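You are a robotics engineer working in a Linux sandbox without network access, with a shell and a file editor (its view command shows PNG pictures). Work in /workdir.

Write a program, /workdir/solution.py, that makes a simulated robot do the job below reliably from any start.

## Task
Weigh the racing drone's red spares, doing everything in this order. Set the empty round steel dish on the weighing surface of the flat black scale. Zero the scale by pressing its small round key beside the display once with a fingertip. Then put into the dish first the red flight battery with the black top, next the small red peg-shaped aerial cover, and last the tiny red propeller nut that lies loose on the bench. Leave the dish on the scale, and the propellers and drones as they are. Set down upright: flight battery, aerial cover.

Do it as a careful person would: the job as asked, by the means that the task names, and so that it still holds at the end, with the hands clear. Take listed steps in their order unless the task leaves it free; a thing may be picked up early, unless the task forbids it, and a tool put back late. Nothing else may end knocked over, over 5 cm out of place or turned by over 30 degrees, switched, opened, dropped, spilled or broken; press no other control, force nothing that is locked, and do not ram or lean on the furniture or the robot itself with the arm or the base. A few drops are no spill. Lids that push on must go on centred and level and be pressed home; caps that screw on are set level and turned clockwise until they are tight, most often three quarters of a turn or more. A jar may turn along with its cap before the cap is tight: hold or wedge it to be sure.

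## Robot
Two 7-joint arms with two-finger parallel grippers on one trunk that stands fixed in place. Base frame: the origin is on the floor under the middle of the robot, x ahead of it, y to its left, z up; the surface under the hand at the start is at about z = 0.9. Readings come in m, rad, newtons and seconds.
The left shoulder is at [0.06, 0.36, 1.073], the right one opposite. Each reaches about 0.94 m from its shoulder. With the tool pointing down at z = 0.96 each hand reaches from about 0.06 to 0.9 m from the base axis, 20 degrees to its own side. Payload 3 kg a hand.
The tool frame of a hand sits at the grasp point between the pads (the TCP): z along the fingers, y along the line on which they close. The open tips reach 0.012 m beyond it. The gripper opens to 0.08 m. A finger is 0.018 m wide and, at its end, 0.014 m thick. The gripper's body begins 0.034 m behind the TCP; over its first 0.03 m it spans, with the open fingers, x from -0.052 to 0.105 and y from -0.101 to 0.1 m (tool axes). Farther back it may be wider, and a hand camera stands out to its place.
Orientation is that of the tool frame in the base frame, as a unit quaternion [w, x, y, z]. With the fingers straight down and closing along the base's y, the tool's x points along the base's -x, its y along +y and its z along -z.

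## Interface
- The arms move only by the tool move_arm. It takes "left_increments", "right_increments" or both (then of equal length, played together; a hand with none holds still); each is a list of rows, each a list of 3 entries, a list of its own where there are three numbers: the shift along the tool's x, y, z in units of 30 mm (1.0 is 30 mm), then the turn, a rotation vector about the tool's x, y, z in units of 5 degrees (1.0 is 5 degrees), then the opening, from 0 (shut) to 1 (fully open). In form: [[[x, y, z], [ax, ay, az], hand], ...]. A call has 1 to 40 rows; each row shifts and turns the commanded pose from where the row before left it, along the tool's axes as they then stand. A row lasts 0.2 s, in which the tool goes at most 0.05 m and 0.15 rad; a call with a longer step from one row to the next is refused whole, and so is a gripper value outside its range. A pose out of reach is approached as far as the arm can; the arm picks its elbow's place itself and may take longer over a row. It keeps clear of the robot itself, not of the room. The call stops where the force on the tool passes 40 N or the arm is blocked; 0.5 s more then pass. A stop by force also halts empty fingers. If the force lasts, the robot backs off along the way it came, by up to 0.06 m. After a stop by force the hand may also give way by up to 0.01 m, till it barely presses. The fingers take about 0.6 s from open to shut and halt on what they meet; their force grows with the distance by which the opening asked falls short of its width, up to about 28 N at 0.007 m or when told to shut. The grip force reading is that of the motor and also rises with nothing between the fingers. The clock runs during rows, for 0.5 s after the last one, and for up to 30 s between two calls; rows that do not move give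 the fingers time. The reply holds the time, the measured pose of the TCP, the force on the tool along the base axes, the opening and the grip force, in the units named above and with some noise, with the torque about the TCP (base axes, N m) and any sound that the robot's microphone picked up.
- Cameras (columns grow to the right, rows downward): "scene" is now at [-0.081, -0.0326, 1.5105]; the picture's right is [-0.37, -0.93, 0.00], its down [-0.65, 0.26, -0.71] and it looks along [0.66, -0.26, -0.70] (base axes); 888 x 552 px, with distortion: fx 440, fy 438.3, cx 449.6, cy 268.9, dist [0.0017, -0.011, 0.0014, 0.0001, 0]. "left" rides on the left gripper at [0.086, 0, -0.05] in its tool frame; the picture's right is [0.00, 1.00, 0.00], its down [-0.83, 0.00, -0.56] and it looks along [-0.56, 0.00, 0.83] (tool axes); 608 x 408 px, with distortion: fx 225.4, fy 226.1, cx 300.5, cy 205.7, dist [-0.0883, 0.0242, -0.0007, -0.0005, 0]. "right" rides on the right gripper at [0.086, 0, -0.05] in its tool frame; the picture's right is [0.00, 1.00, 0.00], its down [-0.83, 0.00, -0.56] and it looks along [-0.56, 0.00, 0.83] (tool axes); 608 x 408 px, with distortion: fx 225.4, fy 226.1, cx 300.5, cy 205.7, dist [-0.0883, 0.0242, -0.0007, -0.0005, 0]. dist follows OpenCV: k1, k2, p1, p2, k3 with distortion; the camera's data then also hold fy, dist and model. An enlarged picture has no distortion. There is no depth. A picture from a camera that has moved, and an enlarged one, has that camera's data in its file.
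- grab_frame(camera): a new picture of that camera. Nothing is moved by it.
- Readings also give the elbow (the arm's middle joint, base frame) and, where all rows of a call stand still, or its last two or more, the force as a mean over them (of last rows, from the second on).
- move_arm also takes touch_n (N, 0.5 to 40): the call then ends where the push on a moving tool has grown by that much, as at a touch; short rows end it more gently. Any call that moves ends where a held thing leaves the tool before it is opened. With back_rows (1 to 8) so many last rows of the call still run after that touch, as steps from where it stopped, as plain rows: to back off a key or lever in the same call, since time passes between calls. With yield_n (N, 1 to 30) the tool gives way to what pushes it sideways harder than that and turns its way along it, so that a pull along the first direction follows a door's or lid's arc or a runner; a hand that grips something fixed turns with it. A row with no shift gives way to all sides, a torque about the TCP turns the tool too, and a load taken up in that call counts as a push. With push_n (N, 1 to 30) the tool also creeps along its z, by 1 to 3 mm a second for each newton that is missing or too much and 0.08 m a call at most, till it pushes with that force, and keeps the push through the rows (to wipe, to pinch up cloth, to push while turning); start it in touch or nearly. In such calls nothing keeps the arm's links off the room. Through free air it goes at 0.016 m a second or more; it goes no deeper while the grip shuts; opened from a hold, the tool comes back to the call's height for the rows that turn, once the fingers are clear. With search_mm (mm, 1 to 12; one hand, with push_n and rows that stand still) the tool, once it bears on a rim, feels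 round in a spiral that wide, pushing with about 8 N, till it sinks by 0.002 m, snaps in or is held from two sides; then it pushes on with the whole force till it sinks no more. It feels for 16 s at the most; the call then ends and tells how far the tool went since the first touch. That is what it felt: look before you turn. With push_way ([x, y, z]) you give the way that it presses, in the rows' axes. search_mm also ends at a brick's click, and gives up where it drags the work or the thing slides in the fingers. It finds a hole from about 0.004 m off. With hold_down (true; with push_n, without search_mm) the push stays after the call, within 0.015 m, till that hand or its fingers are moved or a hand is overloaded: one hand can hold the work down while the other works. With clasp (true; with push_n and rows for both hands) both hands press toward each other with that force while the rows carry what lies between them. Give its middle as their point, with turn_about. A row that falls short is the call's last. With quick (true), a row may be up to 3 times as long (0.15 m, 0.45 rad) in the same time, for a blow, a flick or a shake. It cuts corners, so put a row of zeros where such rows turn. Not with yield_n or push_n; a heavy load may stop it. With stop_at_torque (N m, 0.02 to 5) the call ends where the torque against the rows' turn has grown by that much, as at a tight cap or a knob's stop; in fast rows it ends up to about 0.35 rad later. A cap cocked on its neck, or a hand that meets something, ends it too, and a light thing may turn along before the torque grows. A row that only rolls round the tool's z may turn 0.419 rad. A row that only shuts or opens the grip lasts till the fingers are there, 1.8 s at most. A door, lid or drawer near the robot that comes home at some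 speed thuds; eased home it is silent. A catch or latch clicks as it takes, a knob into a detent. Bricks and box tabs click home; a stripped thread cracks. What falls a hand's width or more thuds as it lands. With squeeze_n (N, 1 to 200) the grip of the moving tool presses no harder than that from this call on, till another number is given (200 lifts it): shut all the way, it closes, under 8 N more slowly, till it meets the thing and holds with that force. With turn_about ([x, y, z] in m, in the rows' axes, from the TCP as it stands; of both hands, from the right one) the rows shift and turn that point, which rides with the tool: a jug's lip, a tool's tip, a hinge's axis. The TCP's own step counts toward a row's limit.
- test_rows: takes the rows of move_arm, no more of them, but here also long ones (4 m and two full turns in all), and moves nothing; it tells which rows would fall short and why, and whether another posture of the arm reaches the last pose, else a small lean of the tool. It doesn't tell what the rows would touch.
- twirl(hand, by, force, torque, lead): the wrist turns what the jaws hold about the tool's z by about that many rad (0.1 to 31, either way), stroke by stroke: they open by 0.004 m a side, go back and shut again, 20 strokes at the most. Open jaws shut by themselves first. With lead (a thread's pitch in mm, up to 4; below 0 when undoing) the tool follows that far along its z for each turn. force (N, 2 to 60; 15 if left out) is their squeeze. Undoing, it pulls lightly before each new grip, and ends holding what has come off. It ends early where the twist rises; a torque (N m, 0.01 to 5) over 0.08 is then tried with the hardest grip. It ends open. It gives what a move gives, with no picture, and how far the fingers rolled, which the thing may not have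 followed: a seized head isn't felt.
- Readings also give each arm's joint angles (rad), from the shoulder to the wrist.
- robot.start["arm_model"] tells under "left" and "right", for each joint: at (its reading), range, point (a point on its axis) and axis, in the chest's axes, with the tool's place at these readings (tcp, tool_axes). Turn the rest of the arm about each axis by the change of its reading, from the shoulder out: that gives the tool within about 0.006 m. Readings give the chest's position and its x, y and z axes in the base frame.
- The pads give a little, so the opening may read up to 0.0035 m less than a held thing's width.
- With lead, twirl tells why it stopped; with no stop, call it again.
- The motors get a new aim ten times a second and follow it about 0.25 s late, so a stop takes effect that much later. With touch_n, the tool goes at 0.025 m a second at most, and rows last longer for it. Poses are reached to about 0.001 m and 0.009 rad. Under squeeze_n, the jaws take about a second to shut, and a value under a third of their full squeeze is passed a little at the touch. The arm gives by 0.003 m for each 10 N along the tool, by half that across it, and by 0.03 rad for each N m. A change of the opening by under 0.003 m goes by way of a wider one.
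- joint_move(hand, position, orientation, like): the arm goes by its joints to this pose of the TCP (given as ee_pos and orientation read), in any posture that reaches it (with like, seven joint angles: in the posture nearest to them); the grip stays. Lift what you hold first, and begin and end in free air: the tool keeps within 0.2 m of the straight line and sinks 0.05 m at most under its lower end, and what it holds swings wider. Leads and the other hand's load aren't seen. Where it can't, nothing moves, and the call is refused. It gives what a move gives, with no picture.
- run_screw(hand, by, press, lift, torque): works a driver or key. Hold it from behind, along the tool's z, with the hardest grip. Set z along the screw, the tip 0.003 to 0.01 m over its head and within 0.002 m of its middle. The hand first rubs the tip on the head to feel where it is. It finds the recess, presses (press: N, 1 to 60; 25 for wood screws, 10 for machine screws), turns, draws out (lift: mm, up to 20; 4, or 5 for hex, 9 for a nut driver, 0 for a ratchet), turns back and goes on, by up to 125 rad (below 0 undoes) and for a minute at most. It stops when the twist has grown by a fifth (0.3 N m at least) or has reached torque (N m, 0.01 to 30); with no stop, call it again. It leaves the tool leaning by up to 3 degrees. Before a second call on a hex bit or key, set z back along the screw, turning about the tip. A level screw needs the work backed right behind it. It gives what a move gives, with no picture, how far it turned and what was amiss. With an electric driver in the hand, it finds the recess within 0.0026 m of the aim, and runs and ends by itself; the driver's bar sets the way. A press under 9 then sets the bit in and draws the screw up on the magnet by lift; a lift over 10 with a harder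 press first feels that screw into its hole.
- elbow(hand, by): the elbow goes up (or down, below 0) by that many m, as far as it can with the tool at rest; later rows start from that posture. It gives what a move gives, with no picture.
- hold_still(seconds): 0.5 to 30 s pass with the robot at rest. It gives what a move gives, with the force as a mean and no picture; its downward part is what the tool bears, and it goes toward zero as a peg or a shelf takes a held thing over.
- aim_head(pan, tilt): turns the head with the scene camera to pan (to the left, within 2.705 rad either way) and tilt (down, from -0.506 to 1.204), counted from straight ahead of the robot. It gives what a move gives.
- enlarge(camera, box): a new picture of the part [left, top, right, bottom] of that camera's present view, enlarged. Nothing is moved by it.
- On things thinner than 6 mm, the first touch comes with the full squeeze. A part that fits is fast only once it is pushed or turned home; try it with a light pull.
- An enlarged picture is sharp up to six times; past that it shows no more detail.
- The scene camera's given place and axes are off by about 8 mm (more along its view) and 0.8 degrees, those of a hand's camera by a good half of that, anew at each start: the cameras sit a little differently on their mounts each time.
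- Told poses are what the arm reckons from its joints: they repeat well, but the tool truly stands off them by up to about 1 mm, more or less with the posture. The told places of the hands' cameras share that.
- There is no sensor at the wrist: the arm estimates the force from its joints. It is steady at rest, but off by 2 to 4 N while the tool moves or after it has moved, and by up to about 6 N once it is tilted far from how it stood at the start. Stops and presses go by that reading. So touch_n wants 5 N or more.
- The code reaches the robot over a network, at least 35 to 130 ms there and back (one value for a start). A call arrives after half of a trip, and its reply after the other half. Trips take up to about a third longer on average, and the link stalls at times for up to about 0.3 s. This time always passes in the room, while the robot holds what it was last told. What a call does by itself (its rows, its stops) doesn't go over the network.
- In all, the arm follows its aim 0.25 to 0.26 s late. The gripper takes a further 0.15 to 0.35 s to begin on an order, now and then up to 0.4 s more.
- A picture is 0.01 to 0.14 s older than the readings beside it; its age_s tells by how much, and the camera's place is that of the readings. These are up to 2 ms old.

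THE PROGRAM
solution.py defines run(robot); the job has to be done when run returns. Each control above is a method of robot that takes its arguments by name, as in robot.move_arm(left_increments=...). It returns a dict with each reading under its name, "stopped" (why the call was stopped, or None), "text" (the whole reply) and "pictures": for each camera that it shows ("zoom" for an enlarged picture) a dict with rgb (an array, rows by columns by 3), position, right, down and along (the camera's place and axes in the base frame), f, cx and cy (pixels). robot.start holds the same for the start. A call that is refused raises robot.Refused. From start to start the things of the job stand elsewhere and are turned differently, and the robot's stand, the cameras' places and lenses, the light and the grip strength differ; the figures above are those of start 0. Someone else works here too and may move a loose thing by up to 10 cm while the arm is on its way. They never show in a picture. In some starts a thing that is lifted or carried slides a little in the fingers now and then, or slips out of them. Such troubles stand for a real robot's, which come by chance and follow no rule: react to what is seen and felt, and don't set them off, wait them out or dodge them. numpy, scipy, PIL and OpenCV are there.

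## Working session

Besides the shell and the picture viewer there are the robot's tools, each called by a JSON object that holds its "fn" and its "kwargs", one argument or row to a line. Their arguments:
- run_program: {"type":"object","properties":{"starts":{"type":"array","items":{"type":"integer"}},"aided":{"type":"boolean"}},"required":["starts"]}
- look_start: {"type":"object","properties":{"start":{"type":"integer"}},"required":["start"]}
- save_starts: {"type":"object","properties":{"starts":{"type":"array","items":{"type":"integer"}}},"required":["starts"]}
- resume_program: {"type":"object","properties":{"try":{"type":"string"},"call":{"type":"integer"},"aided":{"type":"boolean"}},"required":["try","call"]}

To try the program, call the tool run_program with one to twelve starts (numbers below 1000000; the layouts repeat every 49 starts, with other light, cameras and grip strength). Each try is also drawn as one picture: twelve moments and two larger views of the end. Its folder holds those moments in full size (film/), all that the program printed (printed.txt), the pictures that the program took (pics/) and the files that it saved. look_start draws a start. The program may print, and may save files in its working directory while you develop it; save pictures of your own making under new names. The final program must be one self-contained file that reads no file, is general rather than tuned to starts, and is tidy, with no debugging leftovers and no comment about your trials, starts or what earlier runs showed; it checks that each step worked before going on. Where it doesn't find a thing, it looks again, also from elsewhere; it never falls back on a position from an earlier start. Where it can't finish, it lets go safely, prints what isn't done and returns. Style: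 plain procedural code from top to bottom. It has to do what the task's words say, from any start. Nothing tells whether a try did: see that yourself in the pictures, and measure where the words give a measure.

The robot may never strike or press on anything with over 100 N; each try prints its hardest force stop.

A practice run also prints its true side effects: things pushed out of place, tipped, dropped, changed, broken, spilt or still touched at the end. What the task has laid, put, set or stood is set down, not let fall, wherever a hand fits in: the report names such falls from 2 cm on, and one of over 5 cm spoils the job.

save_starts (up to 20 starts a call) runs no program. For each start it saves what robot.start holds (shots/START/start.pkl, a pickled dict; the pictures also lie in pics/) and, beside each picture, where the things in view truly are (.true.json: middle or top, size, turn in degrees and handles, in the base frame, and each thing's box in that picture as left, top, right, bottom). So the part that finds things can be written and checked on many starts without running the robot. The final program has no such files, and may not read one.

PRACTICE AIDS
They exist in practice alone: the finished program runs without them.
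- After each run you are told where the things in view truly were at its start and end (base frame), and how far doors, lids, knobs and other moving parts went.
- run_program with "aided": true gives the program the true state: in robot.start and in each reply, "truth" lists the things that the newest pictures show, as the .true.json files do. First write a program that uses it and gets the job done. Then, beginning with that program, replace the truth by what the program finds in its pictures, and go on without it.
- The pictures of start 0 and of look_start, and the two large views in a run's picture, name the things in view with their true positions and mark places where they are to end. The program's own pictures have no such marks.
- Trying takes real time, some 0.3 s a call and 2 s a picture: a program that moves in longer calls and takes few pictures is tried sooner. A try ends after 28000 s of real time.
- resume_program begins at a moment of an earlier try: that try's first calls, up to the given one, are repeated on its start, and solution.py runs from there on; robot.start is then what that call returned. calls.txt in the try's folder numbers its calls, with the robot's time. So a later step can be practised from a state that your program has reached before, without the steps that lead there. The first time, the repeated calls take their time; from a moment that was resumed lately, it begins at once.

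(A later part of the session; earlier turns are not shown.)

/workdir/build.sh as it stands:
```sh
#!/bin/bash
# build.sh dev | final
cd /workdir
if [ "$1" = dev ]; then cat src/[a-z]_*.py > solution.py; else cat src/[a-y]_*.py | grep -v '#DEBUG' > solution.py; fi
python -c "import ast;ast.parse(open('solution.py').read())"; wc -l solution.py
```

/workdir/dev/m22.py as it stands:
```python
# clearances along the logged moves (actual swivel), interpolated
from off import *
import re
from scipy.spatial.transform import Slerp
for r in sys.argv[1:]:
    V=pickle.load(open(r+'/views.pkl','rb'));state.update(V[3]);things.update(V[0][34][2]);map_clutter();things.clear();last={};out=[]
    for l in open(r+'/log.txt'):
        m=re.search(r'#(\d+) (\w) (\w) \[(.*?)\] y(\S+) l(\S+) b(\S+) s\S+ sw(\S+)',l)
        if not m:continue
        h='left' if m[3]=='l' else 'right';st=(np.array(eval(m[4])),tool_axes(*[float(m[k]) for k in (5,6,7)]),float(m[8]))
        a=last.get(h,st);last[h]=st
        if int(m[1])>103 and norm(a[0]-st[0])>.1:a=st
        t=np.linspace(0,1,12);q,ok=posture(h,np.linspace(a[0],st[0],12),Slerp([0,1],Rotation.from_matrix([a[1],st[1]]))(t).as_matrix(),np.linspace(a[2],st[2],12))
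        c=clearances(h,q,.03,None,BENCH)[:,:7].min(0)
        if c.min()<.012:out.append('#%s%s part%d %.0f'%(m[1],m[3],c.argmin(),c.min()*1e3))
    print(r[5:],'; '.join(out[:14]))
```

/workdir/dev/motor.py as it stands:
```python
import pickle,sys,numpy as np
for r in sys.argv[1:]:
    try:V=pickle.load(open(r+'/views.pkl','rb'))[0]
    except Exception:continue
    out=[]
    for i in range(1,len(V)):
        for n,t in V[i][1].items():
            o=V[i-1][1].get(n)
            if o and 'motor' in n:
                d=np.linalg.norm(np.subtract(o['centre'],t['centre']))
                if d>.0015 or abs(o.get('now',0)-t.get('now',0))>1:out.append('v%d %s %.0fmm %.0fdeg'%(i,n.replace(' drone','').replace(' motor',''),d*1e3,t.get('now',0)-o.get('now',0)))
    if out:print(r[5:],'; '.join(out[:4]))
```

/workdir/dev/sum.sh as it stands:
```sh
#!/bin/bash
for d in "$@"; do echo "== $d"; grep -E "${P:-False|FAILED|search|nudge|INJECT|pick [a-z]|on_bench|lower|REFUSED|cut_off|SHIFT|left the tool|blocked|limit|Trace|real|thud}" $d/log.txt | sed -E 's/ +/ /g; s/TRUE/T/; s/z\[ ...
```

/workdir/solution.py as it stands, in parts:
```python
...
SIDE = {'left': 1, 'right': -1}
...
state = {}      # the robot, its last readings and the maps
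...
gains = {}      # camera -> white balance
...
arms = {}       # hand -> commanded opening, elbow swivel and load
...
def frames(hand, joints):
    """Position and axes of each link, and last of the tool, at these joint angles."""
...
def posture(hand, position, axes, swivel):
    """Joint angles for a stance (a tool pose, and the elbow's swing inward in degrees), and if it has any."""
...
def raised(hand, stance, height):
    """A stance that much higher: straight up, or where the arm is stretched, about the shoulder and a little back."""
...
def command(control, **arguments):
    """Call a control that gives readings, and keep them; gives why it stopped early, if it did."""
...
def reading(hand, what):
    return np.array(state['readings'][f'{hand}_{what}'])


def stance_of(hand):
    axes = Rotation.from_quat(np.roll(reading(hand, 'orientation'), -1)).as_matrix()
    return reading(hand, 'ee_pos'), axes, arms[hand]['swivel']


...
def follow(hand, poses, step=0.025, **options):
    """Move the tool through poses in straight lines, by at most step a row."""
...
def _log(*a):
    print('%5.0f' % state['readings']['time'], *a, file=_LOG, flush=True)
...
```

{"fn": "run_program", "kwargs": {
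  "starts": [40,41,45,46,47,48,52,74],
  "aided": true
}}

```text
start 40: the program ran to its end; ended at 372 s after 234 calls; force stops 0; side effects: none; picture: runs/042_start40/film.png
truly, at the start (base frame, m): steel parts dish middle [0.372, -0.209, 0.921], turned -11.0 degrees; kitchen scale pan top [0.382, 0.06, 0.918], turned 90.0 degrees; kitchen scale tare button middle [0.474, 0.109, 0.919], slid to -0.0 (shut 0.0, open 0.002); flight battery middle [0.61, -0.185, 0.939], turned 68.0 degrees; dish top [0.372, -0.209, 0.914], turned -11.0 degrees; aerial cover middle [0.877, 0.024, 0.914], turned -90.0 degrees; propeller nut middle [0.427, -0.076, 0.903], turned -90.0 degrees; propeller nut middle [0.471, 0.202, 1.072], turned -90.0 degrees; research drone rear right motor middle [0.471, 0.202, 1.054], turned to -0.0 degrees (shut 0.0, open 360.0); propeller nut middle [0.3, 0.283, 1.072], turned -90.0 degrees; research drone front right motor middle [0.3, 0.283, 1.054], turned to -0.0 degrees (shut 0.0, open 360.0); propeller nut middle [0.549, -0.325, 0.993], turned -90.0 degrees; large clockwise propeller middle [0.567, -0.333, 0.986], turned -22.0 degrees; research drone middle [0.448, 0.357, 1.032], turned -90.0 degrees; survey drone front left motor middle [0.549, -0.325, 0.976], turned to 0.0 degrees (shut 0.0, open 360.0); second research drone front right motor middle [0.705, 0.302, 1.052], turned to -0.0 degrees (shut 0.0, open 360.0)
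truly, at the end (base frame, m): steel parts dish middle [0.381, 0.058, 0.939], turned 7.0 degrees; kitchen scale pan top [0.382, 0.06, 0.918], turned 90.0 degrees; kitchen scale tare button middle [0.474, 0.109, 0.919], slid to -0.0 (shut 0.0, open 0.002); flight battery middle [0.352, 0.076, 0.971], turned 111.0 degrees; dish top [0.381, 0.058, 0.932], turned 7.0 degrees; aerial cover middle [0.418, 0.052, 0.946], turned 70.0 degrees; propeller nut middle [0.39, 0.023, 0.935], turned -106.0 degrees; propeller nut middle [0.43, 0.512, 1.072], turned -90.0 degrees; research drone front left motor middle [0.43, 0.512, 1.054], turned to -0.0 degrees (shut 0.0, open 360.0); usb plug middle [0.348, 0.452, 1.019], turned -122.0 degrees; usb plug middle [0.325, 0.436, 1.017], turned -122.0 degrees; research drone rear left motor middle [0.595, 0.422, 1.054], turned to -0.0 degrees (shut 0.0, open 360.0); propeller nut middle [0.3, 0.283, 1.072], turned -90.0 degrees; usb plug middle [0.312, 0.419, 1.016], turned -122.0 degrees; research drone middle [0.448, 0.357, 1.032], turned -90.0 degrees; research drone front right motor middle [0.3, 0.283, 1.054], turned to -0.0 degrees (shut 0.0, open 360.0)
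truly, parts that move: kitchen scale tare button slides from 0 (shut) to 2 (open) mm: -0 at the start, -0 to 1.5 on the way, -0 at the end; research drone rear right motor turns from 0 (shut) to 360 (open) degrees: -0 at the start, -0 to -0 on the way, -0 at the end; research drone front right motor turns from 0 (shut) to 360 (open) degrees: -0 at the start, -0 to -0 on the way, -0 at the end; survey drone front left motor turns from 0 (shut) to 360 (open) degrees: 0 at the start, 0 to 0 on the way, 0 at the end; second research drone front right motor turns from 0 (shut) to 360 (open) degrees: -0 at the start, -0 to -0 on the way, -0 at the end; research drone front left motor turns from 0 (shut) to 360 (open) degrees: -0 at the start, -0 to -0 on the way, -0 at the end; research drone rear left motor turns from 0 (shut) to 360 (open) degrees: -0 at the start, -0 to -0 on the way, -0 at the end; far racing drone front left motor turns from 0 (shut) to 360 (open) degrees: -0 at the start, -0 to -0 on the way, -0 at the end

start 41: the program ran to its end; ended at 379 s after 237 calls; force stops 0; side effects: none; picture: runs/042_start41/film.png
truly, at the start (base frame, m): steel parts dish middle [0.37, -0.22, 0.921], turned -90.0 degrees; kitchen scale pan top [0.332, 0.06, 0.918], turned 90.0 degrees; kitchen scale tare button middle [0.424, 0.109, 0.919], slid to -0.0 (shut 0.0, open 0.002); flight battery middle [0.567, -0.191, 0.939], turned -22.0 degrees; dish top [0.37, -0.22, 0.914], turned -90.0 degrees; aerial cover middle [0.827, 0.024, 0.914], turned -90.0 degrees; propeller nut middle [0.377, -0.076, 0.903], turned -90.0 degrees; propeller nut middle [0.417, 0.197, 1.072], turned -91.0 degrees; research drone rear right motor middle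 [0.417, 0.197, 1.054], turned to -0.0 degrees (shut 0.0, open 360.0); propeller nut middle [0.655, 0.302, 1.07], turned -90.0 degrees; second research drone front right motor middle [0.655, 0.302, 1.052], turned to -0.0 degrees (shut 0.0, open 360.0); large clockwise propeller middle [0.517, -0.333, 0.986], turned -22.0 degrees; survey drone front left motor middle [0.499, -0.325, 0.976], turned to 0.0 degrees (shut 0.0, open 360.0); propeller nut middle [0.545, 0.414, 1.072], turned -91.0 degrees; research drone rear left motor middle [0.545, 0.414, 1.054], turned to 0.0 degrees (shut 0.0, open 360.0); propeller nut middle [0.813, -0.208, 0.936], turned -90.0 degrees
truly, at the end (base frame, m): steel parts dish middle [0.334, 0.061, 0.939], turned -59.0 degrees; kitchen scale pan top [0.332, 0.06, 0.918], turned 90.0 degrees; kitchen scale tare button middle [0.424, 0.109, 0.919], slid to -0.0 (shut 0.0, open 0.002); flight battery middle [0.311, 0.086, 0.971], turned 19.0 degrees; dish top [0.334, 0.061, 0.932], turned -59.0 degrees; aerial cover middle [0.368, 0.053, 0.946], turned 49.0 degrees; propeller nut middle [0.324, 0.026, 0.935], turned -92.0 degrees; propeller nut middle [0.383, 0.509, 1.072], turned -91.0 degrees; research drone front left motor middle [0.383, 0.509, 1.054], turned to -0.0 degrees (shut 0.0, open 360.0); propeller nut middle [0.545, 0.414, 1.072], turned -91.0 degrees; research drone rear left motor middle [0.545, 0.414, 1.054], turned to 0.0 degrees (shut 0.0, open 360.0); usb plug middle [0.299, 0.451, 1.019], turned -123.0 degrees; research drone middle [0.398, 0.353, 1.032], turned -91.0 degrees; usb plug middle [0.277, 0.435, 1.017], turned -123.0 degrees; usb plug middle [0.263, 0.419, 1.016], turned -123.0 degrees; propeller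 nut middle [0.248, 0.282, 1.072], turned -91.0 degrees
truly, parts that move: kitchen scale tare button slides from 0 (shut) to 2 (open) mm: -0 at the start, -0 to 1.5 on the way, -0 at the end; research drone rear right motor turns from 0 (shut) to 360 (open) degrees: -0 at the start, -0 to -0 on the way, -0 at the end; second research drone front right motor turns from 0 (shut) to 360 (open) degrees: -0 at the start, -0 to -0 on the way, -0 at the end; survey drone front left motor turns from 0 (shut) to 360 (open) degrees: 0 at the start, 0 to 0 on the way, 0 at the end; research drone rear left motor turns from 0 (shut) to 360 (open) degrees: 0 at the start, 0 to 0 on the way, 0 at the end; far racing drone rear right motor turns from 0 (shut) to 360 (open) degrees: -0 at the start, -0 to -0 on the way, -0 at the end; far racing drone front right motor turns from 0 (shut) to 360 (open) degrees: -0 at the start, -0 to -0 on the way, -0 at the end; research drone front left motor turns from 0 (shut) to 360 (open) degrees: -0 at the start, -0 to -0 on the way, -0 at the end

start 45: the program ran to its end; ended at 360 s after 226 calls; force stops 0; side effects: none; picture: runs/042_start45/film.png
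truly, at the start (base frame, m): steel parts dish middle [0.343, -0.206, 0.921], turned 0.0 degrees; kitchen scale pan top [0.332, 0.06, 0.918], turned 90.0 degrees; kitchen scale tare button middle [0.424, 0.109, 0.919], slid to -0.0 (shut 0.0, open 0.002); flight battery middle [0.563, -0.19, 0.939], turned -98.0 degrees; dish top [0.343, -0.206, 0.914], turned 0.0 degrees; aerial cover middle [0.827, 0.024, 0.914], turned -90.0 degrees; propeller nut middle [0.377, -0.076, 0.903], turned -90.0 degrees; propeller nut middle [0.418, 0.199, 1.072], turned -91.0 degrees; research drone rear right motor middle [0.418, 0.199, 1.054], turned to -0.0 degrees (shut 0.0, open 360.0); propeller nut middle [0.655, 0.302, 1.07], turned -90.0 degrees; propeller nut middle [0.499, -0.325, 0.993], turned -90.0 degrees; second research drone front right motor middle [0.655, 0.302, 1.052], turned to -0.0 degrees (shut 0.0, open 360.0); large clockwise propeller middle [0.517, -0.333, 0.986], turned -22.0 degrees; survey drone front left motor middle [0.499, -0.325, 0.976], turned to 0.0 degrees (shut 0.0, open 360.0); propeller nut middle [0.813, -0.208, 0.936], turned -90.0 degrees; medium anticlockwise propeller middle [0.583, 0.064, 0.904], turned -105.0 degrees
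truly, at the end (base frame, m): steel parts dish middle [0.336, 0.061, 0.939], turned 53.0 degrees; kitchen scale pan top [0.332, 0.06, 0.918], turned 90.0 degrees; kitchen scale tare button middle [0.424, 0.109, 0.919], slid to -0.0 (shut 0.0, open 0.002); flight battery middle [0.311, 0.078, 0.971], turned -59.0 degrees; dish top [0.336, 0.061, 0.932], turned 53.0 degrees; aerial cover middle [0.367, 0.081, 0.946], turned 130.0 degrees; propeller nut middle [0.346, 0.026, 0.935], turned -149.0 degrees; propeller nut middle [0.383, 0.51, 1.072], turned -91.0 degrees; research drone front left motor middle [0.383, 0.51, 1.054], turned to -0.0 degrees (shut 0.0, open 360.0); propeller nut middle [0.546, 0.417, 1.072], turned -91.0 degrees; research drone rear left motor middle [0.546, 0.417, 1.054], turned to 0.0 degrees (shut 0.0, open 360.0); usb plug middle [0.299, 0.451, 1.019], turned -123.0 degrees; research drone middle [0.398, 0.355, 1.032], turned -91.0 degrees; usb cable middle [0.318, 0.472, 1.004]; usb plug middle [0.277, 0.436, 1.017], turned -123.0 degrees; usb plug middle [0.263, 0.419, 1.016], turned -123.0 degrees
truly, parts that move: kitchen scale tare button slides from 0 (shut) to 2 (open) mm: -0 at the start, -0 to 1.5 on the way, -0 at the end; research drone rear right motor turns from 0 (shut) to 360 (open) degrees: -0 at the start, -0 to -0 on the way, -0 at the end; second research drone front right motor turns from 0 (shut) to 360 (open) degrees: -0 at the start, -0 to -0 on the way, -0 at the end; survey drone front left motor turns from 0 (shut) to 360 (open) degrees: 0 at the start, 0 to 0 on the way, 0 at the end; research drone front left motor turns from 0 (shut) to 360 (open) degrees: -0 at the start, -0 to -0 on the way, -0 at the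 end; research drone rear left motor turns from 0 (shut) to 360 (open) degrees: 0 at the start, 0 to 0 on the way, 0 at the end; research drone front right motor turns from 0 (shut) to 360 (open) degrees: -0 at the start, -0 to -0 on the way, -0 at the end; far racing drone front left motor turns from 0 (shut) to 360 (open) degrees: -0 at the start, -0 to -0 on the way, -0 at the end

start 46: the program ran to its end; ended at 361 s after 250 calls; force stops 0; side effects: none; picture: runs/042_start46/film.png
truly, at the start (base frame, m): steel parts dish middle [0.389, -0.208, 0.921], turned 93.0 degrees; kitchen scale pan top [0.382, 0.06, 0.918], turned 90.0 degrees; kitchen scale tare button middle [0.474, 0.109, 0.919], slid to -0.0 (shut 0.0, open 0.002); flight battery middle [0.566, -0.228, 0.939], turned 12.0 degrees; dish top [0.389, -0.208, 0.914], turned 93.0 degrees; aerial cover middle [0.877, 0.024, 0.914], turned -90.0 degrees; propeller nut middle [0.427, -0.076, 0.903], turned -90.0 degrees; propeller nut middle [0.471, 0.202, 1.072], turned -90.0 degrees; research drone rear right motor middle [0.471, 0.202, 1.054], turned to -0.0 degrees (shut 0.0, open 360.0); propeller nut middle [0.705, 0.302, 1.07], turned -90.0 degrees; propeller nut middle [0.549, -0.325, 0.993], turned -90.0 degrees; large clockwise propeller middle [0.567, -0.333, 0.986], turned -22.0 degrees; second research drone front right motor middle [0.705, 0.302, 1.052], turned to -0.0 degrees (shut 0.0, open 360.0); survey drone front left motor middle [0.549, -0.325, 0.976], turned to 0.0 degrees (shut 0.0, open 360.0); propeller nut middle [0.339, -0.342, 0.993], turned -90.0 degrees; large anticlockwise propeller middle [0.322, -0.353, 0.986], turned -150.0 degrees
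truly, at the end (base frame, m): steel parts dish middle [0.38, 0.057, 0.939], turned 109.0 degrees; kitchen scale pan top [0.382, 0.06, 0.918], turned 90.0 degrees; kitchen scale tare button middle [0.474, 0.109, 0.919], slid to -0.0 (shut 0.0, open 0.002); flight battery middle [0.349, 0.076, 0.971], turned 50.0 degrees; dish top [0.38, 0.057, 0.932], turned 109.0 degrees; aerial cover middle [0.411, 0.075, 0.946], turned 100.0 degrees; propeller nut middle [0.389, 0.022, 0.935], turned -149.0 degrees; propeller nut middle [0.43, 0.512, 1.072], turned -90.0 degrees; research drone front left motor middle [0.43, 0.512, 1.054], turned to -0.0 degrees (shut 0.0, open 360.0); usb plug middle [0.348, 0.452, 1.019], turned -122.0 degrees; usb plug middle [0.325, 0.436, 1.017], turned -122.0 degrees; research drone rear left motor middle [0.595, 0.422, 1.054], turned to -0.0 degrees (shut 0.0, open 360.0); propeller nut middle [0.3, 0.283, 1.072], turned -90.0 degrees; usb plug middle [0.312, 0.419, 1.016], turned -122.0 degrees; research drone middle [0.448, 0.357, 1.032], turned -90.0 degrees; research drone front right motor middle [0.3, 0.283, 1.054], turned to -0.0 degrees (shut 0.0, open 360.0)
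truly, parts that move: kitchen scale tare button slides from 0 (shut) to 2 (open) mm: -0 at the start, -0 to 1.5 on the way, -0 at the end; research drone rear right motor turns from 0 (shut) to 360 (open) degrees: -0 at the start, -0 to -0 on the way, -0 at the end; second research drone front right motor turns from 0 (shut) to 360 (open) degrees: -0 at the start, -0 to -0 on the way, -0 at the end; survey drone front left motor turns from 0 (shut) to 360 (open) degrees: 0 at the start, 0 to 0 on the way, 0 at the end; research drone front left motor turns from 0 (shut) to 360 (open) degrees: -0 at the start, -0 to -0 on the way, -0 at the end; research drone rear left motor turns from 0 (shut) to 360 (open) degrees: -0 at the start, -0 to -0 on the way, -0 at the end; research drone front right motor turns from 0 (shut) to 360 (open) degrees: -0 at the start, -0 to -0 on the way, -0 at the end; far racing drone front left motor turns from 0 (shut) to 360 (open) degrees: -0 at the start, -0 to -0 on the way, -0 at the end

start 47: the program ran to its end; ended at 380 s after 234 calls; force stops 0; side effects: none; picture: runs/042_start47/film.png
truly, at the start (base frame, m): steel parts dish middle [0.42, -0.22, 0.921], turned -90.0 degrees; kitchen scale pan top [0.382, 0.06, 0.918], turned 90.0 degrees; kitchen scale tare button middle [0.474, 0.109, 0.919], slid to -0.0 (shut 0.0, open 0.002); flight battery middle [0.575, -0.23, 0.939], turned 69.0 degrees; dish top [0.42, -0.22, 0.914], turned -90.0 degrees; aerial cover middle [0.877, 0.024, 0.914], turned -90.0 degrees; propeller nut middle [0.427, -0.076, 0.903], turned -90.0 degrees; propeller nut middle [0.549, -0.325, 0.993], turned -90.0 degrees; large clockwise propeller middle [0.567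, -0.333, 0.986], turned -22.0 degrees; propeller nut middle [0.471, 0.202, 1.072], turned -90.0 degrees; survey drone front left motor middle [0.549, -0.325, 0.976], turned to 0.0 degrees (shut 0.0, open 360.0); research drone rear right motor middle [0.471, 0.202, 1.054], turned to -0.0 degrees (shut 0.0, open 360.0); propeller nut middle [0.705, 0.302, 1.07], turned -90.0 degrees; second research drone front right motor middle [0.705, 0.302, 1.052], turned to -0.0 degrees (shut 0.0, open 360.0); survey drone middle [0.461, -0.478, 1.004], turned -90.0 degrees; propeller nut middle [0.339, -0.342, 0.993], turned -90.0 degrees
truly, at the end (base frame, m): steel parts dish middle [0.382, 0.059, 0.939], turned -67.0 degrees; kitchen scale pan top [0.382, 0.06, 0.918], turned 90.0 degrees; kitchen scale tare button middle [0.474, 0.109, 0.919], slid to -0.0 (shut 0.0, open 0.002); flight battery middle [0.353, 0.074, 0.971], turned 108.0 degrees; dish top [0.382, 0.059, 0.932], turned -67.0 degrees; aerial cover middle [0.416, 0.052, 0.946], turned 90.0 degrees; propeller nut middle [0.39, 0.024, 0.935], turned -72.0 degrees; propeller nut middle [0.43, 0.512, 1.072], turned -90.0 degrees; research drone front left motor middle [0.43, 0.512, 1.054], turned to -0.0 degrees (shut 0.0, open 360.0); usb plug middle [0.348, 0.452, 1.019], turned -122.0 degrees; usb plug middle [0.325, 0.436, 1.017], turned -122.0 degrees; research drone rear left motor middle [0.595, 0.422, 1.054], turned to -0.0 degrees (shut 0.0, open 360.0); propeller nut middle [0.3, 0.283, 1.072], turned -90.0 degrees; usb plug middle [0.312, 0.419, 1.016], turned -122.0 degrees; research drone middle [0.448, 0.357, 1.032], turned -90.0 degrees; research drone front right motor middle [0.3, 0.283, 1.054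], turned to -0.0 degrees (shut 0.0, open 360.0)
truly, parts that move: kitchen scale tare button slides from 0 (shut) to 2 (open) mm: -0 at the start, -0 to 1.6 on the way, -0 at the end; survey drone front left motor turns from 0 (shut) to 360 (open) degrees: 0 at the start, 0 to 0 on the way, 0 at the end; research drone rear right motor turns from 0 (shut) to 360 (open) degrees: -0 at the start, -0 to -0 on the way, -0 at the end; second research drone front right motor turns from 0 (shut) to 360 (open) degrees: -0 at the start, -0 to -0 on the way, -0 at the end; survey drone front right motor turns from 0 (shut) to 360 (open) degrees: 0 at the start, 0 to 0 on the way, 0 at the end; research drone rear left motor turns from 0 (shut) to 360 (open) degrees: -0 at the start, -0 to -0 on the way, -0 at the end; research drone front right motor turns from 0 (shut) to 360 (open) degrees: -0 at the start, -0 to -0 on the way, -0 at the end; research drone front left motor turns from 0 (shut) to 360 (open) degrees: -0 at the start, -0 to -0 on the way, -0 at the end

start 48: the program ran to its end; ended at 358 s after 231 calls; force stops 0; side effects: none; picture: runs/042_start48/film.png
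truly, at the start (base frame, m): steel parts dish middle [0.42, -0.27, 0.921], turned -90.0 degrees; kitchen scale pan top [0.382, 0.01, 0.918], turned 90.0 degrees; kitchen scale tare button middle [0.474, 0.058, 0.919], slid to -0.0 (shut 0.0, open 0.002); flight battery middle [0.596, -0.253, 0.939], turned 122.0 degrees; dish top [0.42, -0.27, 0.914], turned -90.0 degrees; aerial cover middle [0.877, -0.027, 0.914], turned -90.0 degrees; propeller nut middle [0.427, -0.126, 0.903], turned -90.0 degrees; propeller nut middle [0.548, -0.375, 0.993], turned -90.0 degrees; large clockwise propeller middle [0.566, -0.383, 0.986], turned -22.0 degrees; propeller nut middle [0.471, 0.151, 1.072], turned -90.0 degrees; survey drone front left motor middle [0.548, -0.375, 0.976], turned to 0.0 degrees (shut 0.0, open 360.0); research drone rear right motor middle [0.471, 0.151, 1.054], turned to -0.0 degrees (shut 0.0, open 360.0); survey drone middle [0.461, -0.529, 1.004], turned -90.0 degrees; propeller nut middle [0.339, -0.393, 0.993], turned -90.0 degrees; large anticlockwise propeller middle [0.322, -0.403, 0.986], turned -150.0 degrees; survey drone front right motor middle [0.339, -0.393, 0.976], turned to 0.0 degrees (shut 0.0, open 360.0)
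truly, at the end (base frame, m): steel parts dish middle [0.389, 0.013, 0.939], turned -39.0 degrees; kitchen scale pan top [0.382, 0.01, 0.918], turned 90.0 degrees; kitchen scale tare button middle [0.474, 0.058, 0.919], slid to -0.0 (shut 0.0, open 0.002); flight battery middle [0.366, 0.033, 0.971], turned 160.0 degrees; dish top [0.389, 0.013, 0.932], turned -39.0 degrees; aerial cover middle [0.426, 0.025, 0.946], turned 100.0 degrees; propeller nut middle [0.381, -0.022, 0.935], turned -91.0 degrees; propeller nut middle [0.43, 0.462, 1.072], turned -90.0 degrees; research drone front left motor middle [0.43, 0.462, 1.054], turned to -0.0 degrees (shut 0.0, open 360.0); usb plug middle [0.348, 0.402, 1.019], turned -122.0 degrees; usb cable middle [0.366, 0.423, 1.004]; usb plug middle [0.325, 0.386, 1.017], turned -122.0 degrees; usb plug middle [0.312, 0.369, 1.016], turned -122.0 degrees; propeller nut middle [0.339, -0.393, 0.993], turned -90.0 degrees; usb cable middle [0.309, 0.409, 0.997]; research drone middle [0.449, 0.307, 1.032], turned -90.0 degrees
truly, parts that move: kitchen scale tare button slides from 0 (shut) to 2 (open) mm: -0 at the start, -0 to 1.6 on the way, -0 at the end; survey drone front left motor turns from 0 (shut) to 360 (open) degrees: 0 at the start, 0 to 0 on the way, 0 at the end; research drone rear right motor turns from 0 (shut) to 360 (open) degrees: -0 at the start, -0 to -0 on the way, -0 at the end; survey drone front right motor turns from 0 (shut) to 360 (open) degrees: 0 at the start, 0 to 0 on the way, 0 at the end; research drone rear left motor turns from 0 (shut) to 360 (open) degrees: -0 at the start, -0 to -0 on the way, -0 at the end; research drone front left motor turns from 0 (shut) to 360 (open) degrees: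 -0 at the start, -0 to -0 on the way, -0 at the end; research drone front right motor turns from 0 (shut) to 360 (open) degrees: -0 at the start, -0 to -0 on the way, -0 at the end; second research drone front right motor turns from 0 (shut) to 360 (open) degrees: -0 at the start, -0 to -0 on the way, -0 at the end

start 52: the program ran to its end; ended at 419 s after 256 calls; force stops 0; side effects: none; picture: runs/042_start52/film.png
truly, at the start (base frame, m): steel parts dish middle [0.419, -0.131, 0.921], turned 171.0 degrees; kitchen scale pan top [0.432, 0.11, 0.918], turned 90.0 degrees; kitchen scale tare button middle [0.524, 0.158, 0.919], slid to -0.0 (shut 0.0, open 0.002); flight battery middle [0.653, -0.2, 0.939], turned 148.0 degrees; dish top [0.419, -0.131, 0.914], turned 171.0 degrees; aerial cover middle [0.927, 0.073, 0.914], turned -90.0 degrees; propeller nut middle [0.477, -0.026, 0.903], turned -90.0 degrees; propeller nut middle [0.521, 0.251, 1.072], turned -90.0 degrees; propeller nut middle [0.598, -0.275, 0.993], turned -90.0 degrees; large clockwise propeller middle [0.616, -0.283, 0.986], turned -22.0 degrees; research drone rear right motor middle [0.521, 0.251, 1.054], turned to -0.0 degrees (shut 0.0, open 360.0); survey drone front left motor middle [0.598, -0.275, 0.976], turned to 0.0 degrees (shut 0.0, open 360.0); survey drone middle [0.511, -0.429, 1.004], turned -90.0 degrees; propeller nut middle [0.389, -0.293, 0.993], turned -90.0 degrees; large anticlockwise propeller middle [0.372, -0.303, 0.986], turned -150.0 degrees; survey drone front right motor middle [0.389, -0.293, 0.976], turned to 0.0 degrees (shut 0.0, open 360.0)
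truly, at the end (base frame, m): steel parts dish middle [0.43, 0.107, 0.939], turned -178.0 degrees; kitchen scale pan top [0.432, 0.11, 0.918], turned 90.0 degrees; kitchen scale tare button middle [0.524, 0.158, 0.919], slid to -0.0 (shut 0.0, open 0.002); flight battery middle [0.405, 0.122, 0.971], turned -172.0 degrees; dish top [0.43, 0.107, 0.932], turned -178.0 degrees; aerial cover middle [0.468, 0.098, 0.946], turned 168.0 degrees; propeller nut middle [0.43, 0.071, 0.935], turned -81.0 degrees; propeller nut middle [0.48, 0.562, 1.072], turned -90.0 degrees; propeller nut middle [0.35, 0.333, 1.072], turned -90.0 degrees; research drone front left motor middle [0.48, 0.562, 1.054], turned to -0.0 degrees (shut 0.0, open 360.0); research drone front right motor middle [0.35, 0.333, 1.054], turned to -0.0 degrees (shut 0.0, open 360.0); usb plug middle [0.398, 0.502, 1.019], turned -122.0 degrees; usb plug middle [0.375, 0.486, 1.017], turned -122.0 degrees; usb plug middle [0.362, 0.469, 1.016], turned -122.0 degrees; usb cable middle [0.337, 0.445, 1.006]; research drone middle [0.499, 0.407, 1.032], turned -90.0 degrees
truly, parts that move: kitchen scale tare button slides from 0 (shut) to 2 (open) mm: -0 at the start, -0 to 1.4 on the way, -0 at the end; research drone rear right motor turns from 0 (shut) to 360 (open) degrees: -0 at the start, -0 to -0 on the way, -0 at the end; survey drone front left motor turns from 0 (shut) to 360 (open) degrees: 0 at the start, 0 to 0 on the way, 0 at the end; survey drone front right motor turns from 0 (shut) to 360 (open) degrees: 0 at the start, 0 to 0 on the way, 0 at the end; research drone front left motor turns from 0 (shut) to 360 (open) degrees: -0 at the start, -0 to -0 on the way, -0 at the end; research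 drone front right motor turns from 0 (shut) to 360 (open) degrees: -0 at the start, -0 to -0 on the way, -0 at the end; research drone rear left motor turns from 0 (shut) to 360 (open) degrees: -0 at the start, -0 to -0 on the way, -0 at the end; second research drone front right motor turns from 0 (shut) to 360 (open) degrees: -0 at the start, -0 to -0 on the way, -0 at the end

start 74: the program ran to its end; ended at 424 s after 297 calls; force stops 0; side effects: none; picture: runs/042_start74/film.png
truly, at the start (base frame, m): steel parts dish middle [0.47, -0.22, 0.921], turned -90.0 degrees; kitchen scale pan top [0.432, 0.06, 0.918], turned 90.0 degrees; kitchen scale tare button middle [0.524, 0.109, 0.919], slid to -0.0 (shut 0.0, open 0.002); flight battery middle [0.647, -0.245, 0.939], turned -5.0 degrees; dish top [0.47, -0.22, 0.914], turned -90.0 degrees; aerial cover middle [0.927, 0.024, 0.914], turned -90.0 degrees; propeller nut middle [0.477, -0.076, 0.903], turned -90.0 degrees; propeller nut middle [0.599, -0.325, 0.993], turned -90.0 degrees; large clockwise propeller middle [0.617, -0.333, 0.986], turned -22.0 degrees; survey drone front left motor middle [0.599, -0.325, 0.976], turned to 0.0 degrees (shut 0.0, open 360.0); propeller nut middle [0.521, 0.202, 1.072], turned -90.0 degrees; research drone rear right motor middle [0.521, 0.202, 1.054], turned to -0.0 degrees (shut 0.0, open 360.0); propeller nut middle [0.389, -0.342, 0.993], turned -90.0 degrees; large anticlockwise propeller middle [0.372, -0.353, 0.986], turned -150.0 degrees; survey drone middle [0.511, -0.478, 1.004], turned -90.0 degrees; survey drone front right motor middle [0.389, -0.342, 0.976], turned to 0.0 degrees (shut 0.0, open 360.0)
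truly, at the end (base frame, m): steel parts dish middle [0.432, 0.061, 0.939], turned -25.0 degrees; kitchen scale pan top [0.432, 0.06, 0.918], turned 90.0 degrees; kitchen scale tare button middle [0.524, 0.109, 0.919], slid to -0.0 (shut 0.0, open 0.002); flight battery middle [0.411, 0.087, 0.971], turned 31.0 degrees; dish top [0.432, 0.061, 0.932], turned -25.0 degrees; aerial cover middle [0.468, 0.054, 0.946], turned -34.0 degrees; propeller nut middle [0.424, 0.027, 0.935], turned -114.0 degrees; propeller nut middle [0.483, 0.514, 1.072], turned -91.0 degrees; research drone front left motor middle [0.483, 0.514, 1.054], turned to -0.0 degrees (shut 0.0, open 360.0); usb plug middle [0.4, 0.456, 1.019], turned -123.0 degrees; propeller nut middle [0.349, 0.288, 1.072], turned -74.0 degrees; usb plug middle [0.377, 0.44, 1.017], turned -123.0 degrees; usb plug middle [0.363, 0.424, 1.016], turned -123.0 degrees; research drone front right motor middle [0.349, 0.288, 1.054], turned to 17.6 degrees (shut 0.0, open 360.0); usb cable middle [0.338, 0.4, 1.006]; usb cable middle [0.361, 0.464, 0.997]
truly, parts that move: kitchen scale tare button slides from 0 (shut) to 2 (open) mm: -0 at the start, -0 to 1.4 on the way, -0 at the end; survey drone front left motor turns from 0 (shut) to 360 (open) degrees: 0 at the start, 0 to 0 on the way, 0 at the end; research drone rear right motor turns from 0 (shut) to 360 (open) degrees: -0 at the start, -0 to -0 on the way, 0 at the end; survey drone front right motor turns from 0 (shut) to 360 (open) degrees: 0 at the start, 0 to 0 on the way, 0 at the end; research drone front left motor turns from 0 (shut) to 360 (open) degrees: -0 at the start, -0 to -0 on the way, -0 at the end; research drone front right motor turns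 from 0 (shut) to 360 (open) degrees: -0 at the start, -0 to 17.6 on the way, 17.6 at the end; research drone rear left motor turns from 0 (shut) to 360 (open) degrees: -0 at the start, -0 to -0 on the way, -0 at the end; second research drone front right motor turns from 0 (shut) to 360 (open) degrees: -0 at the start, -0 to -0 on the way, -0 at the end
```

```bash
cd /workdir && for d in runs/042_*; do echo "$d: $(cat $d/printed.txt | tr '\n' ' ')"; done; P='False|FAILED|search|nudge|REFUSED|SHIFT|left the tool|blocked|limit|Trace|thud| e [lr] ' dev/sum.sh runs/042_* | cut -c1-120; python dev/motor.py runs/042_start74; python dev/m22.py runs/042_start74; P='pick [a-z]|lower|cut_off' dev/sum.sh runs/042_start74
```

```text
runs/042_start40: 
runs/042_start41: 
runs/042_start45: 
runs/042_start46: 
runs/042_start47: 
runs/042_start48: 
runs/042_start52: 
runs/042_start74: 
== runs/042_start40
 108 cut_off -> False [0.69 0.69]
== runs/042_start41
 108 cut_off -> False [0.74 0.79]
 143 SHIFT steel parts dish [0.37, -0.22, 0.921] [0.458, -0.229, 0.921] 0
 147 pick -> False
 147 search dish
== runs/042_start45
 103 cut_off -> False [0.82 0.82]
== runs/042_start46
 97 cut_off -> False [0.55 0.52]
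== runs/042_start47
 110 cut_off -> False [0.6 0.6]
 281 #178 e l [0.8435, 0.0249, 0.9664] y174 l40 b2 s0 sw8 q 0.5,0.9,-0.2,1.3 gap 0.0199 F [-0.5, 0.1, -1.4] 
 286 #181 e l [0.8077, 0.0269, 0.9609] y-172 l40 b2 s0 sw8 q 0.6,0.8,-0.2,1.4 gap 0.0199 F [1.1, -0.1, 0.3] 
== runs/042_start48
 99 cut_off -> False [0.62 0.62]
 142 SHIFT steel parts dish [0.42, -0.27, 0.921] [0.425, -0.272, 0.922] 1
== runs/042_start52
 110 cut_off -> False [0.49 0.44]
 280 #186 e l [0.69, -0.0824, 0.946] y-177 l39 b9 s0 sw14 q 0.9,0.7,-0.4,1.7 gap 0.0201 F [0.9, -0.6, -1.3] 
 284 #188 e l [0.5718, -0.1289, 0.9664] y176 l44 b9 s0 sw13 q 1.2,0.5,-0.5,1.9 gap 0.0201 F [0.7, -2.1, 0.0] 
== runs/042_start74
 154 SHIFT aerial cover [0.927, 0.024, 0.914] [0.926, 0.02, 0.915] 2
042_start74 v39 research rear right 3mm 0deg; v39 research front left 4mm 0deg; v39 research front right 5mm 18deg
042_start74 #130l part2 1; #131l part2 1; #132l part2 1; #133l part2 10; #138l part6 12; #139l part6 11; #140l part6 12; #171l part6 10; #172l part6 10; #173l part6 10; #174l part6 10
== runs/042_start74
 98 cut_off -> True [-1.14 -1.95]
 98 pick cover l [0.9208, 0.0259, 0.9227] y167 l53 b12 s87 [73 7 7 35 26 38 4 6]
 194 lower [144 165 125 38 43 25 6 6]
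 204 pick dish r [0.4862, -0.1519, 0.93] y166 l0 b17 s0 [178 260 234 156 147 94 34 10]
 236 lower [178 264 275 180 103 80 63 22]
 269 pick battery r [0.6486, -0.2471, 0.971] y175 l1 b0 s0 [176 240 173 139 119 79 14 20]
 294 lower [178 262 270 209 151 118 49 34]
 304 pick cover r [0.6959, -0.0971, 0.92] y-24 l21 b0 s0 [166 178 131 171 105 69 17 6]
 344 lower [177 266 224 152 121 63 14 6]
 354 pick nut l [0.4777, -0.0752, 0.9143] y-114 l9 b0 s0 [153 205 164 108 98 56 15 6]
 385 lower [161 218 194 177 174 44 7 4]
```

```bash
cd /workdir && awk '$1>=98 && $1<=175' runs/042_start74/log.txt | grep -vE "snap" | sed -E 's/ +/ /g; s/gap //' | cut -c1-135
```

```text
 98 accept -> scale True 0.86 [0.453 0.061 0.909] z[0. 0. 1.] yaw 0 TRUE [0.45, 0.06, 0.909] yaw 90.0 tilt 0 foot 0.9
 98 accept -> dish True 0.62 [ 0.47 -0.219 0.921] z[0. 0. 1.] yaw 0 TRUE [0.47, -0.22, 0.921] yaw -90.0 tilt 0 foot 0.9
 98 accept -> battery True 0.76 [ 0.649 -0.247 0.937] z[0. 0. 1.] yaw -5 TRUE [0.647, -0.245, 0.939] yaw -5.0 tilt 0 foot 0.9
 98 accept -> cover True 0.79 [0.927 0.024 0.914] z[0. 0. 1.] yaw 0 TRUE [0.927, 0.024, 0.914] yaw -90.0 tilt 0 foot 0.9
 98 accept -> nut True 0.68 [ 0.478 -0.075 0.903] z[0. 0. 1.] yaw 0 TRUE [0.477, -0.076, 0.903] yaw -90.0 tilt 0 foot 0.9
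 98 cut_off -> True [-1.14 -1.95]
 98 plan_transfer -> cover -1.24 of -1.24
 98 pick cover l [0.9208, 0.0259, 0.9227] y167 l53 b12 s87 [73 7 7 35 26 38 4 6]
 98 route -> None z 1.33 [129 81 116 72 84 51 15 24] 
 130 #104 m l [0.4199, 0.4498, 1.3308] y-50 l0 b-0 s0 sw-6 q -0.1,-0.5,-0.1,1.9 0.0382 F [0.4, 0.3, 0.0] 
 131 #105 j l [0.5058, 0.4535, 1.3143] y-64 l-16 b-1 s-5 sw-5 q -0.1,-0.3,-0.2,1.8 0.0382 F [-0.8, 1.4, -1.0] 
 132 #106 j l [0.5927, 0.4605, 1.2937] y-73 l-28 b5 s-3 sw-2 q -0.1,-0.1,-0.3,1.7 0.0382 F [-2.2, 1.3, -0.3] 
 133 #107 j l [0.6733, 0.4713, 1.2699] y-78 l-34 b16 s3 sw4 q 0.2,0.1,-0.6,1.6 0.0382 F [-2.0, 1.9, -1.0] 
 134 #108 j l [0.7466, 0.4761, 1.2507] y-83 l-32 b30 s13 sw14 q 0.3,0.3,-0.8,1.5 0.0382 F [-3.3, 0.2, -1.5] 
 135 #109 j l [0.8101, 0.464, 1.244] y-95 l-20 b43 s25 sw22 q 0.4,0.5,-0.8,1.4 0.0382 F [-1.6, 0.2, -2.5] 
 136 #110 j l [0.8615, 0.4236, 1.2557] y-121 l7 b53 s39 sw39 q 0.6,0.7,-1.1,1.3 0.0382 F [-2.5, 0.4, -2.2] 
 138 #111 j l [0.898, 0.3407, 1.2811] y-156 l42 b49 s54 sw52 q 0.7,0.9,-1.3,1.2 0.0382 F [-1.7, -0.7, -2.2] 
 139 #112 j l [0.9071, 0.2108, 1.3047] y178 l65 b34 s70 sw70 q 0.9,1.1,-1.5,1.1 0.0382 F [-1.9, 0.4, -2.5] 
 140 #113 j l [0.8786, 0.0418, 1.311] y161 l78 b14 s87 sw87 q 1.0,1.3,-1.7,1.0 0.0382 F [-3.1, 0.1, -3.1] 
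 141 #114 j l [0.8891, 0.0333, 1.2706] y162 l75 b14 s87 sw87 q 1.0,1.3,-1.7,0.9 0.0382 F [-3.0, -0.4, -2.9] 
 142 #115 j l [0.8977, 0.0271, 1.2273] y162 l73 b13 s87 sw86 q 1.0,1.3,-1.6,0.9 0.0382 F [-1.6, 0.5, -2.1] 
 142 #116 j l [0.9063, 0.0235, 1.1843] y162 l70 b13 s87 sw89 q 0.9,1.4,-1.6,0.9 0.0382 F [-3.6, -0.9, -1.7] 
 143 #117 j l [0.9121, 0.0205, 1.1401] y163 l67 b13 s87 sw88 q 0.9,1.5,-1.6,0.9 0.0382 F [-2.0, 0.2, -2.4] 
 144 #118 j l [0.9173, 0.0211, 1.0966] y164 l64 b13 s87 sw87 q 0.9,1.5,-1.6,0.8 0.0382 F [-1.7, 0.0, -2.0] 
 145 #119 j l [0.9197, 0.0217, 1.051] y165 l61 b13 s87 sw86 q 0.9,1.5,-1.5,0.8 0.0382 F [-2.0, 0.0, -1.4] 
 146 #120 j l [0.921, 0.0249, 1.0064] y165 l58 b13 s87 sw85 q 0.9,1.6,-1.5,0.8 0.0382 F [-0.9, -1.7, -0.3] 
 146 travel -> ok
 147 accept -> cover True 0.88 [0.927 0.022 0.914] z[0. 0. 1.] yaw 0 TRUE [0.927, 0.024, 0.914] yaw -90.0 tilt 0 foot 0.9
 148 #123 j l [0.9225, 0.0258, 0.9963] y166 l58 b13 s87 sw85 q 0.8,1.6,-1.5,0.8 0.0382 F [-1.3, -0.9, -0.8] 
 149 #124 j l [0.9227, 0.0244, 0.986] y166 l57 b12 s87 sw85 q 0.8,1.6,-1.5,0.7 0.0382 F [-2.0, 0.0, -1.7] 
 149 #125 j l [0.9226, 0.0236, 0.9756] y166 l56 b12 s87 sw85 q 0.8,1.6,-1.5,0.7 0.0382 F [-2.5, -0.7, -1.8] 
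 150 #126 j l [0.9226, 0.0231, 0.9654] y166 l56 b12 s87 sw90 q 0.8,1.6,-1.5,0.7 0.0382 F [-2.4, 0.0, -1.8] 
 151 #127 j l [0.9214, 0.0232, 0.9554] y166 l55 b12 s87 sw90 q 0.8,1.7,-1.5,0.7 0.0382 F [-2.9, 0.4, -1.2] 
 152 accept -> cover True 0.88 [0.927 0.022 0.914] z[0. 0. 1.] yaw 0 TRUE [0.927, 0.024, 0.914] yaw -90.0 tilt 0 foot 0.9
 154 #130 m l [0.9212, 0.0234, 0.9224] y167 l53 b12 s87 sw84 q 0.8,1.7,-1.4,0.6 0.0382 F [-0.6, -1.2, -0.7] 
 154 SHIFT aerial cover [0.927, 0.024, 0.914] [0.926, 0.02, 0.915] 2
 156 #131 m l [0.9211, 0.0231, 0.9228] y167 l53 b12 s87 sw84 q 0.8,1.7,-1.4,0.6 0.0221 F [-0.6, -0.7, -0.7] 
 157 #132 j l [0.9217, 0.023, 0.9423] y166 l54 b12 s87 sw83 q 0.8,1.6,-1.4,0.7 0.0214 F [-2.2, -1.2, -2.3] 
 157 pick -> True
 157 put on_bench
 157 route -> cover z [0.95 0.95 0.95 0.96 0.96 0.96 0.96 0.96 0.96 0.97 0.99 1.01 1.02 1.03 1.03 1.04 1.04 1.04 1.04 1.04 1.03 1.03 1.
 162 #133 j l [0.9218, 0.0229, 0.9477] y166 l54 b12 s87 sw82 q 0.8,1.6,-1.4,0.7 0.0214 F [-2.0, -1.0, -2.1] 
 163 #134 j l [0.9096, 0.0172, 0.9536] y168 l55 b12 s82 sw87 q 0.9,1.6,-1.5,0.8 0.0214 F [-1.4, -0.4, -0.9] 
 164 #135 j l [0.8981, 0.0108, 0.9541] y171 l54 b11 s78 sw78 q 1.0,1.6,-1.3,0.9 0.0209 F [-0.2, -0.4, -1.7] 
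 165 #136 j l [0.8916, 0.008, 0.9569] y172 l54 b11 s75 sw75 q 1.0,1.5,-1.3,0.9 0.0209 F [-1.5, -1.3, -1.7] 
 166 #137 j l [0.8797, 0.0022, 0.9566] y174 l54 b11 s71 sw71 q 1.0,1.5,-1.2,1.0 0.0209 F [-1.0, -0.2, -1.2] 
 167 #138 j l [0.8735, -0.0015, 0.9566] y176 l54 b11 s69 sw68 q 1.0,1.4,-1.2,1.0 0.0209 F [-1.3, -0.3, -0.7] 
 168 #139 j l [0.8618, -0.0064, 0.9568] y178 l54 b10 s64 sw65 q 1.1,1.4,-1.2,1.1 0.0209 F [-1.0, -1.0, -0.9] 
 169 #140 j l [0.8554, -0.0102, 0.9567] y179 l54 b11 s62 sw61 q 1.1,1.4,-1.1,1.1 0.0209 F [0.0, 0.0, -1.3] 
 170 #141 j l [0.8497, -0.0137, 0.9565] y-180 l53 b10 s60 sw59 q 1.1,1.3,-1.1,1.2 0.0209 F [-0.7, -1.4, -1.0] 
 170 #142 j l [0.844, -0.0165, 0.971] y-179 l54 b10 s58 sw61 q 1.1,1.3,-1.1,1.2 0.0209 F [-0.7, -0.8, -0.2] 
 171 #143 j l [0.836, -0.0193, 0.9935] y-178 l58 b12 s55 sw60 q 1.2,1.3,-1.1,1.2 0.0209 F [-0.5, -1.2, -1.5] 
 173 #144 j l [0.8298, -0.0219, 1.0112] y-177 l57 b13 s53 sw47 q 1.1,1.1,-0.9,1.3 0.0209 F [-1.2, -1.3, -0.8] 
 174 #145 j l [0.8236, -0.0252, 1.0233] y-176 l58 b12 s51 sw57 q 1.2,1.2,-1.1,1.3 0.0209 F [-1.4, -1.4, -2.0] 
 175 #146 j l [0.8181, -0.0282, 1.0297] y-174 l57 b12 s49 sw45 q 1.2,1.1,-0.9,1.4 0.0209 F [-0.5, 0.1, -1.4] 
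```

```bash
cd /workdir && ./build.sh dev && cat >> solution.py <<'E'

def _run(robot):
    state.update(robot=robot, readings=robot.start, bumps=0); gains['x']=1
    arms.update({hand: {'gap': 0.038, 'swivel': 87.0, 'drift': 0.0, 'load': None, 'parked': True} for hand in SIDE})
    def fix():
        st=stance_of('left'); want=frames('left',posture('left',*st)[0])[3][0][2]; have=frames('left',reading('left','joint angles'))[3][0][2]
        _log('by %.4f'%(want-have), reading('left','elbow'), have)
        try: command('elbow',hand='left',by=float(want-have))
        except robot.Refused: pass
    for k in range(3): fix()
    st=stance_of('left')
    for dz in (.01,.02,.03,.02,.01,0,-.01,-.02):
        follow('left',[raised('left',st,dz)[:2]],.005); fix()
E
```

```text
1640 solution.py
```

{"fn": "resume_program", "kwargs": {
  "try": "042_start74",
  "call": 129,
  "aided": true
}}

```text
start 74: the program ran to its end; ended at 171 s after 19 calls; force stops 0; side effects: none; picture: runs/043_start74/film.png
truly, at the start (base frame, m): steel parts dish middle [0.47, -0.22, 0.921], turned -90.0 degrees; kitchen scale pan top [0.432, 0.06, 0.918], turned 90.0 degrees; kitchen scale tare button middle [0.524, 0.109, 0.919], slid to -0.0 (shut 0.0, open 0.002); flight battery middle [0.647, -0.245, 0.939], turned -5.0 degrees; dish top [0.47, -0.22, 0.914], turned -90.0 degrees; aerial cover middle [0.927, 0.024, 0.914], turned -90.0 degrees; propeller nut middle [0.477, -0.076, 0.903], turned -90.0 degrees; propeller nut middle [0.599, -0.325, 0.993], turned -90.0 degrees; large clockwise propeller middle [0.617, -0.333, 0.986], turned -22.0 degrees; survey drone front left motor middle [0.599, -0.325, 0.976], turned to 0.0 degrees (shut 0.0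, open 360.0); propeller nut middle [0.521, 0.202, 1.072], turned -90.0 degrees; research drone rear right motor middle [0.521, 0.202, 1.054], turned to -0.0 degrees (shut 0.0, open 360.0); propeller nut middle [0.389, -0.342, 0.993], turned -90.0 degrees; large anticlockwise propeller middle [0.372, -0.353, 0.986], turned -150.0 degrees; survey drone middle [0.511, -0.478, 1.004], turned -90.0 degrees; survey drone front right motor middle [0.389, -0.342, 0.976], turned to 0.0 degrees (shut 0.0, open 360.0)
truly, at the end (base frame, m): steel parts dish middle [0.47, -0.22, 0.921], turned -90.0 degrees; kitchen scale pan top [0.432, 0.06, 0.918], turned 90.0 degrees; flight battery middle [0.647, -0.245, 0.939], turned -5.0 degrees; dish top [0.47, -0.22, 0.914], turned -90.0 degrees; aerial cover middle [0.927, 0.024, 0.914], turned -90.0 degrees; propeller nut middle [0.477, -0.076, 0.903], turned -90.0 degrees; small clockwise propeller middle [0.891, 0.046, 0.904], turned 65.0 degrees; propeller nut middle [0.951, -0.02, 0.936], turned -90.0 degrees; far racing drone rear left motor middle [0.951, -0.02, 0.919], turned to -0.0 degrees (shut 0.0, open 360.0); old battery middle [0.995, -0.002, 0.914], turned -90.0 degrees; small anticlockwise propeller middle [0.841, 0.088, 0.904], turned -97.0 degrees; racing drone middle [0.844, -0.094, 0.936], turned -90.0 degrees; medium anticlockwise propeller middle [0.782, 0.134, 0.904], turned -68.0 degrees; propeller nut middle [0.913, -0.208, 0.936], turned -90.0 degrees; far racing drone rear right motor middle [0.913, -0.208, 0.919], turned to -0.0 degrees (shut 0.0, open 360.0); far racing drone front right motor middle [0.737, -0.159, 0.919], turned to -0.0 degrees (shut 0.0, open 360.0)
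truly, parts that move: kitchen scale tare button slides from 0 (shut) to 2 (open) mm: -0 at the start, -0 to -0 on the way, -0 at the end; survey drone front left motor turns from 0 (shut) to 360 (open) degrees: 0 at the start, 0 to 0 on the way, 0 at the end; research drone rear right motor turns from 0 (shut) to 360 (open) degrees: -0 at the start, -0 to -0 on the way, -0 at the end; survey drone front right motor turns from 0 (shut) to 360 (open) degrees: 0 at the start, 0 to 0 on the way, 0 at the end; research drone front left motor turns from 0 (shut) to 360 (open) degrees: -0 at the start, -0 to -0 on the way, -0 at the end; research drone front right motor turns from 0 (shut) to 360 (open) degrees: -0 at the start, -0 to -0 on the way, -0 at the end; research drone rear left motor turns from 0 (shut) to 360 (open) degrees: -0 at the start, -0 to -0 on the way, -0 at the end; second research drone front right motor turns from 0 (shut) to 360 (open) degrees: -0 at the start, -0 to -0 on the way, -0 at the end
```

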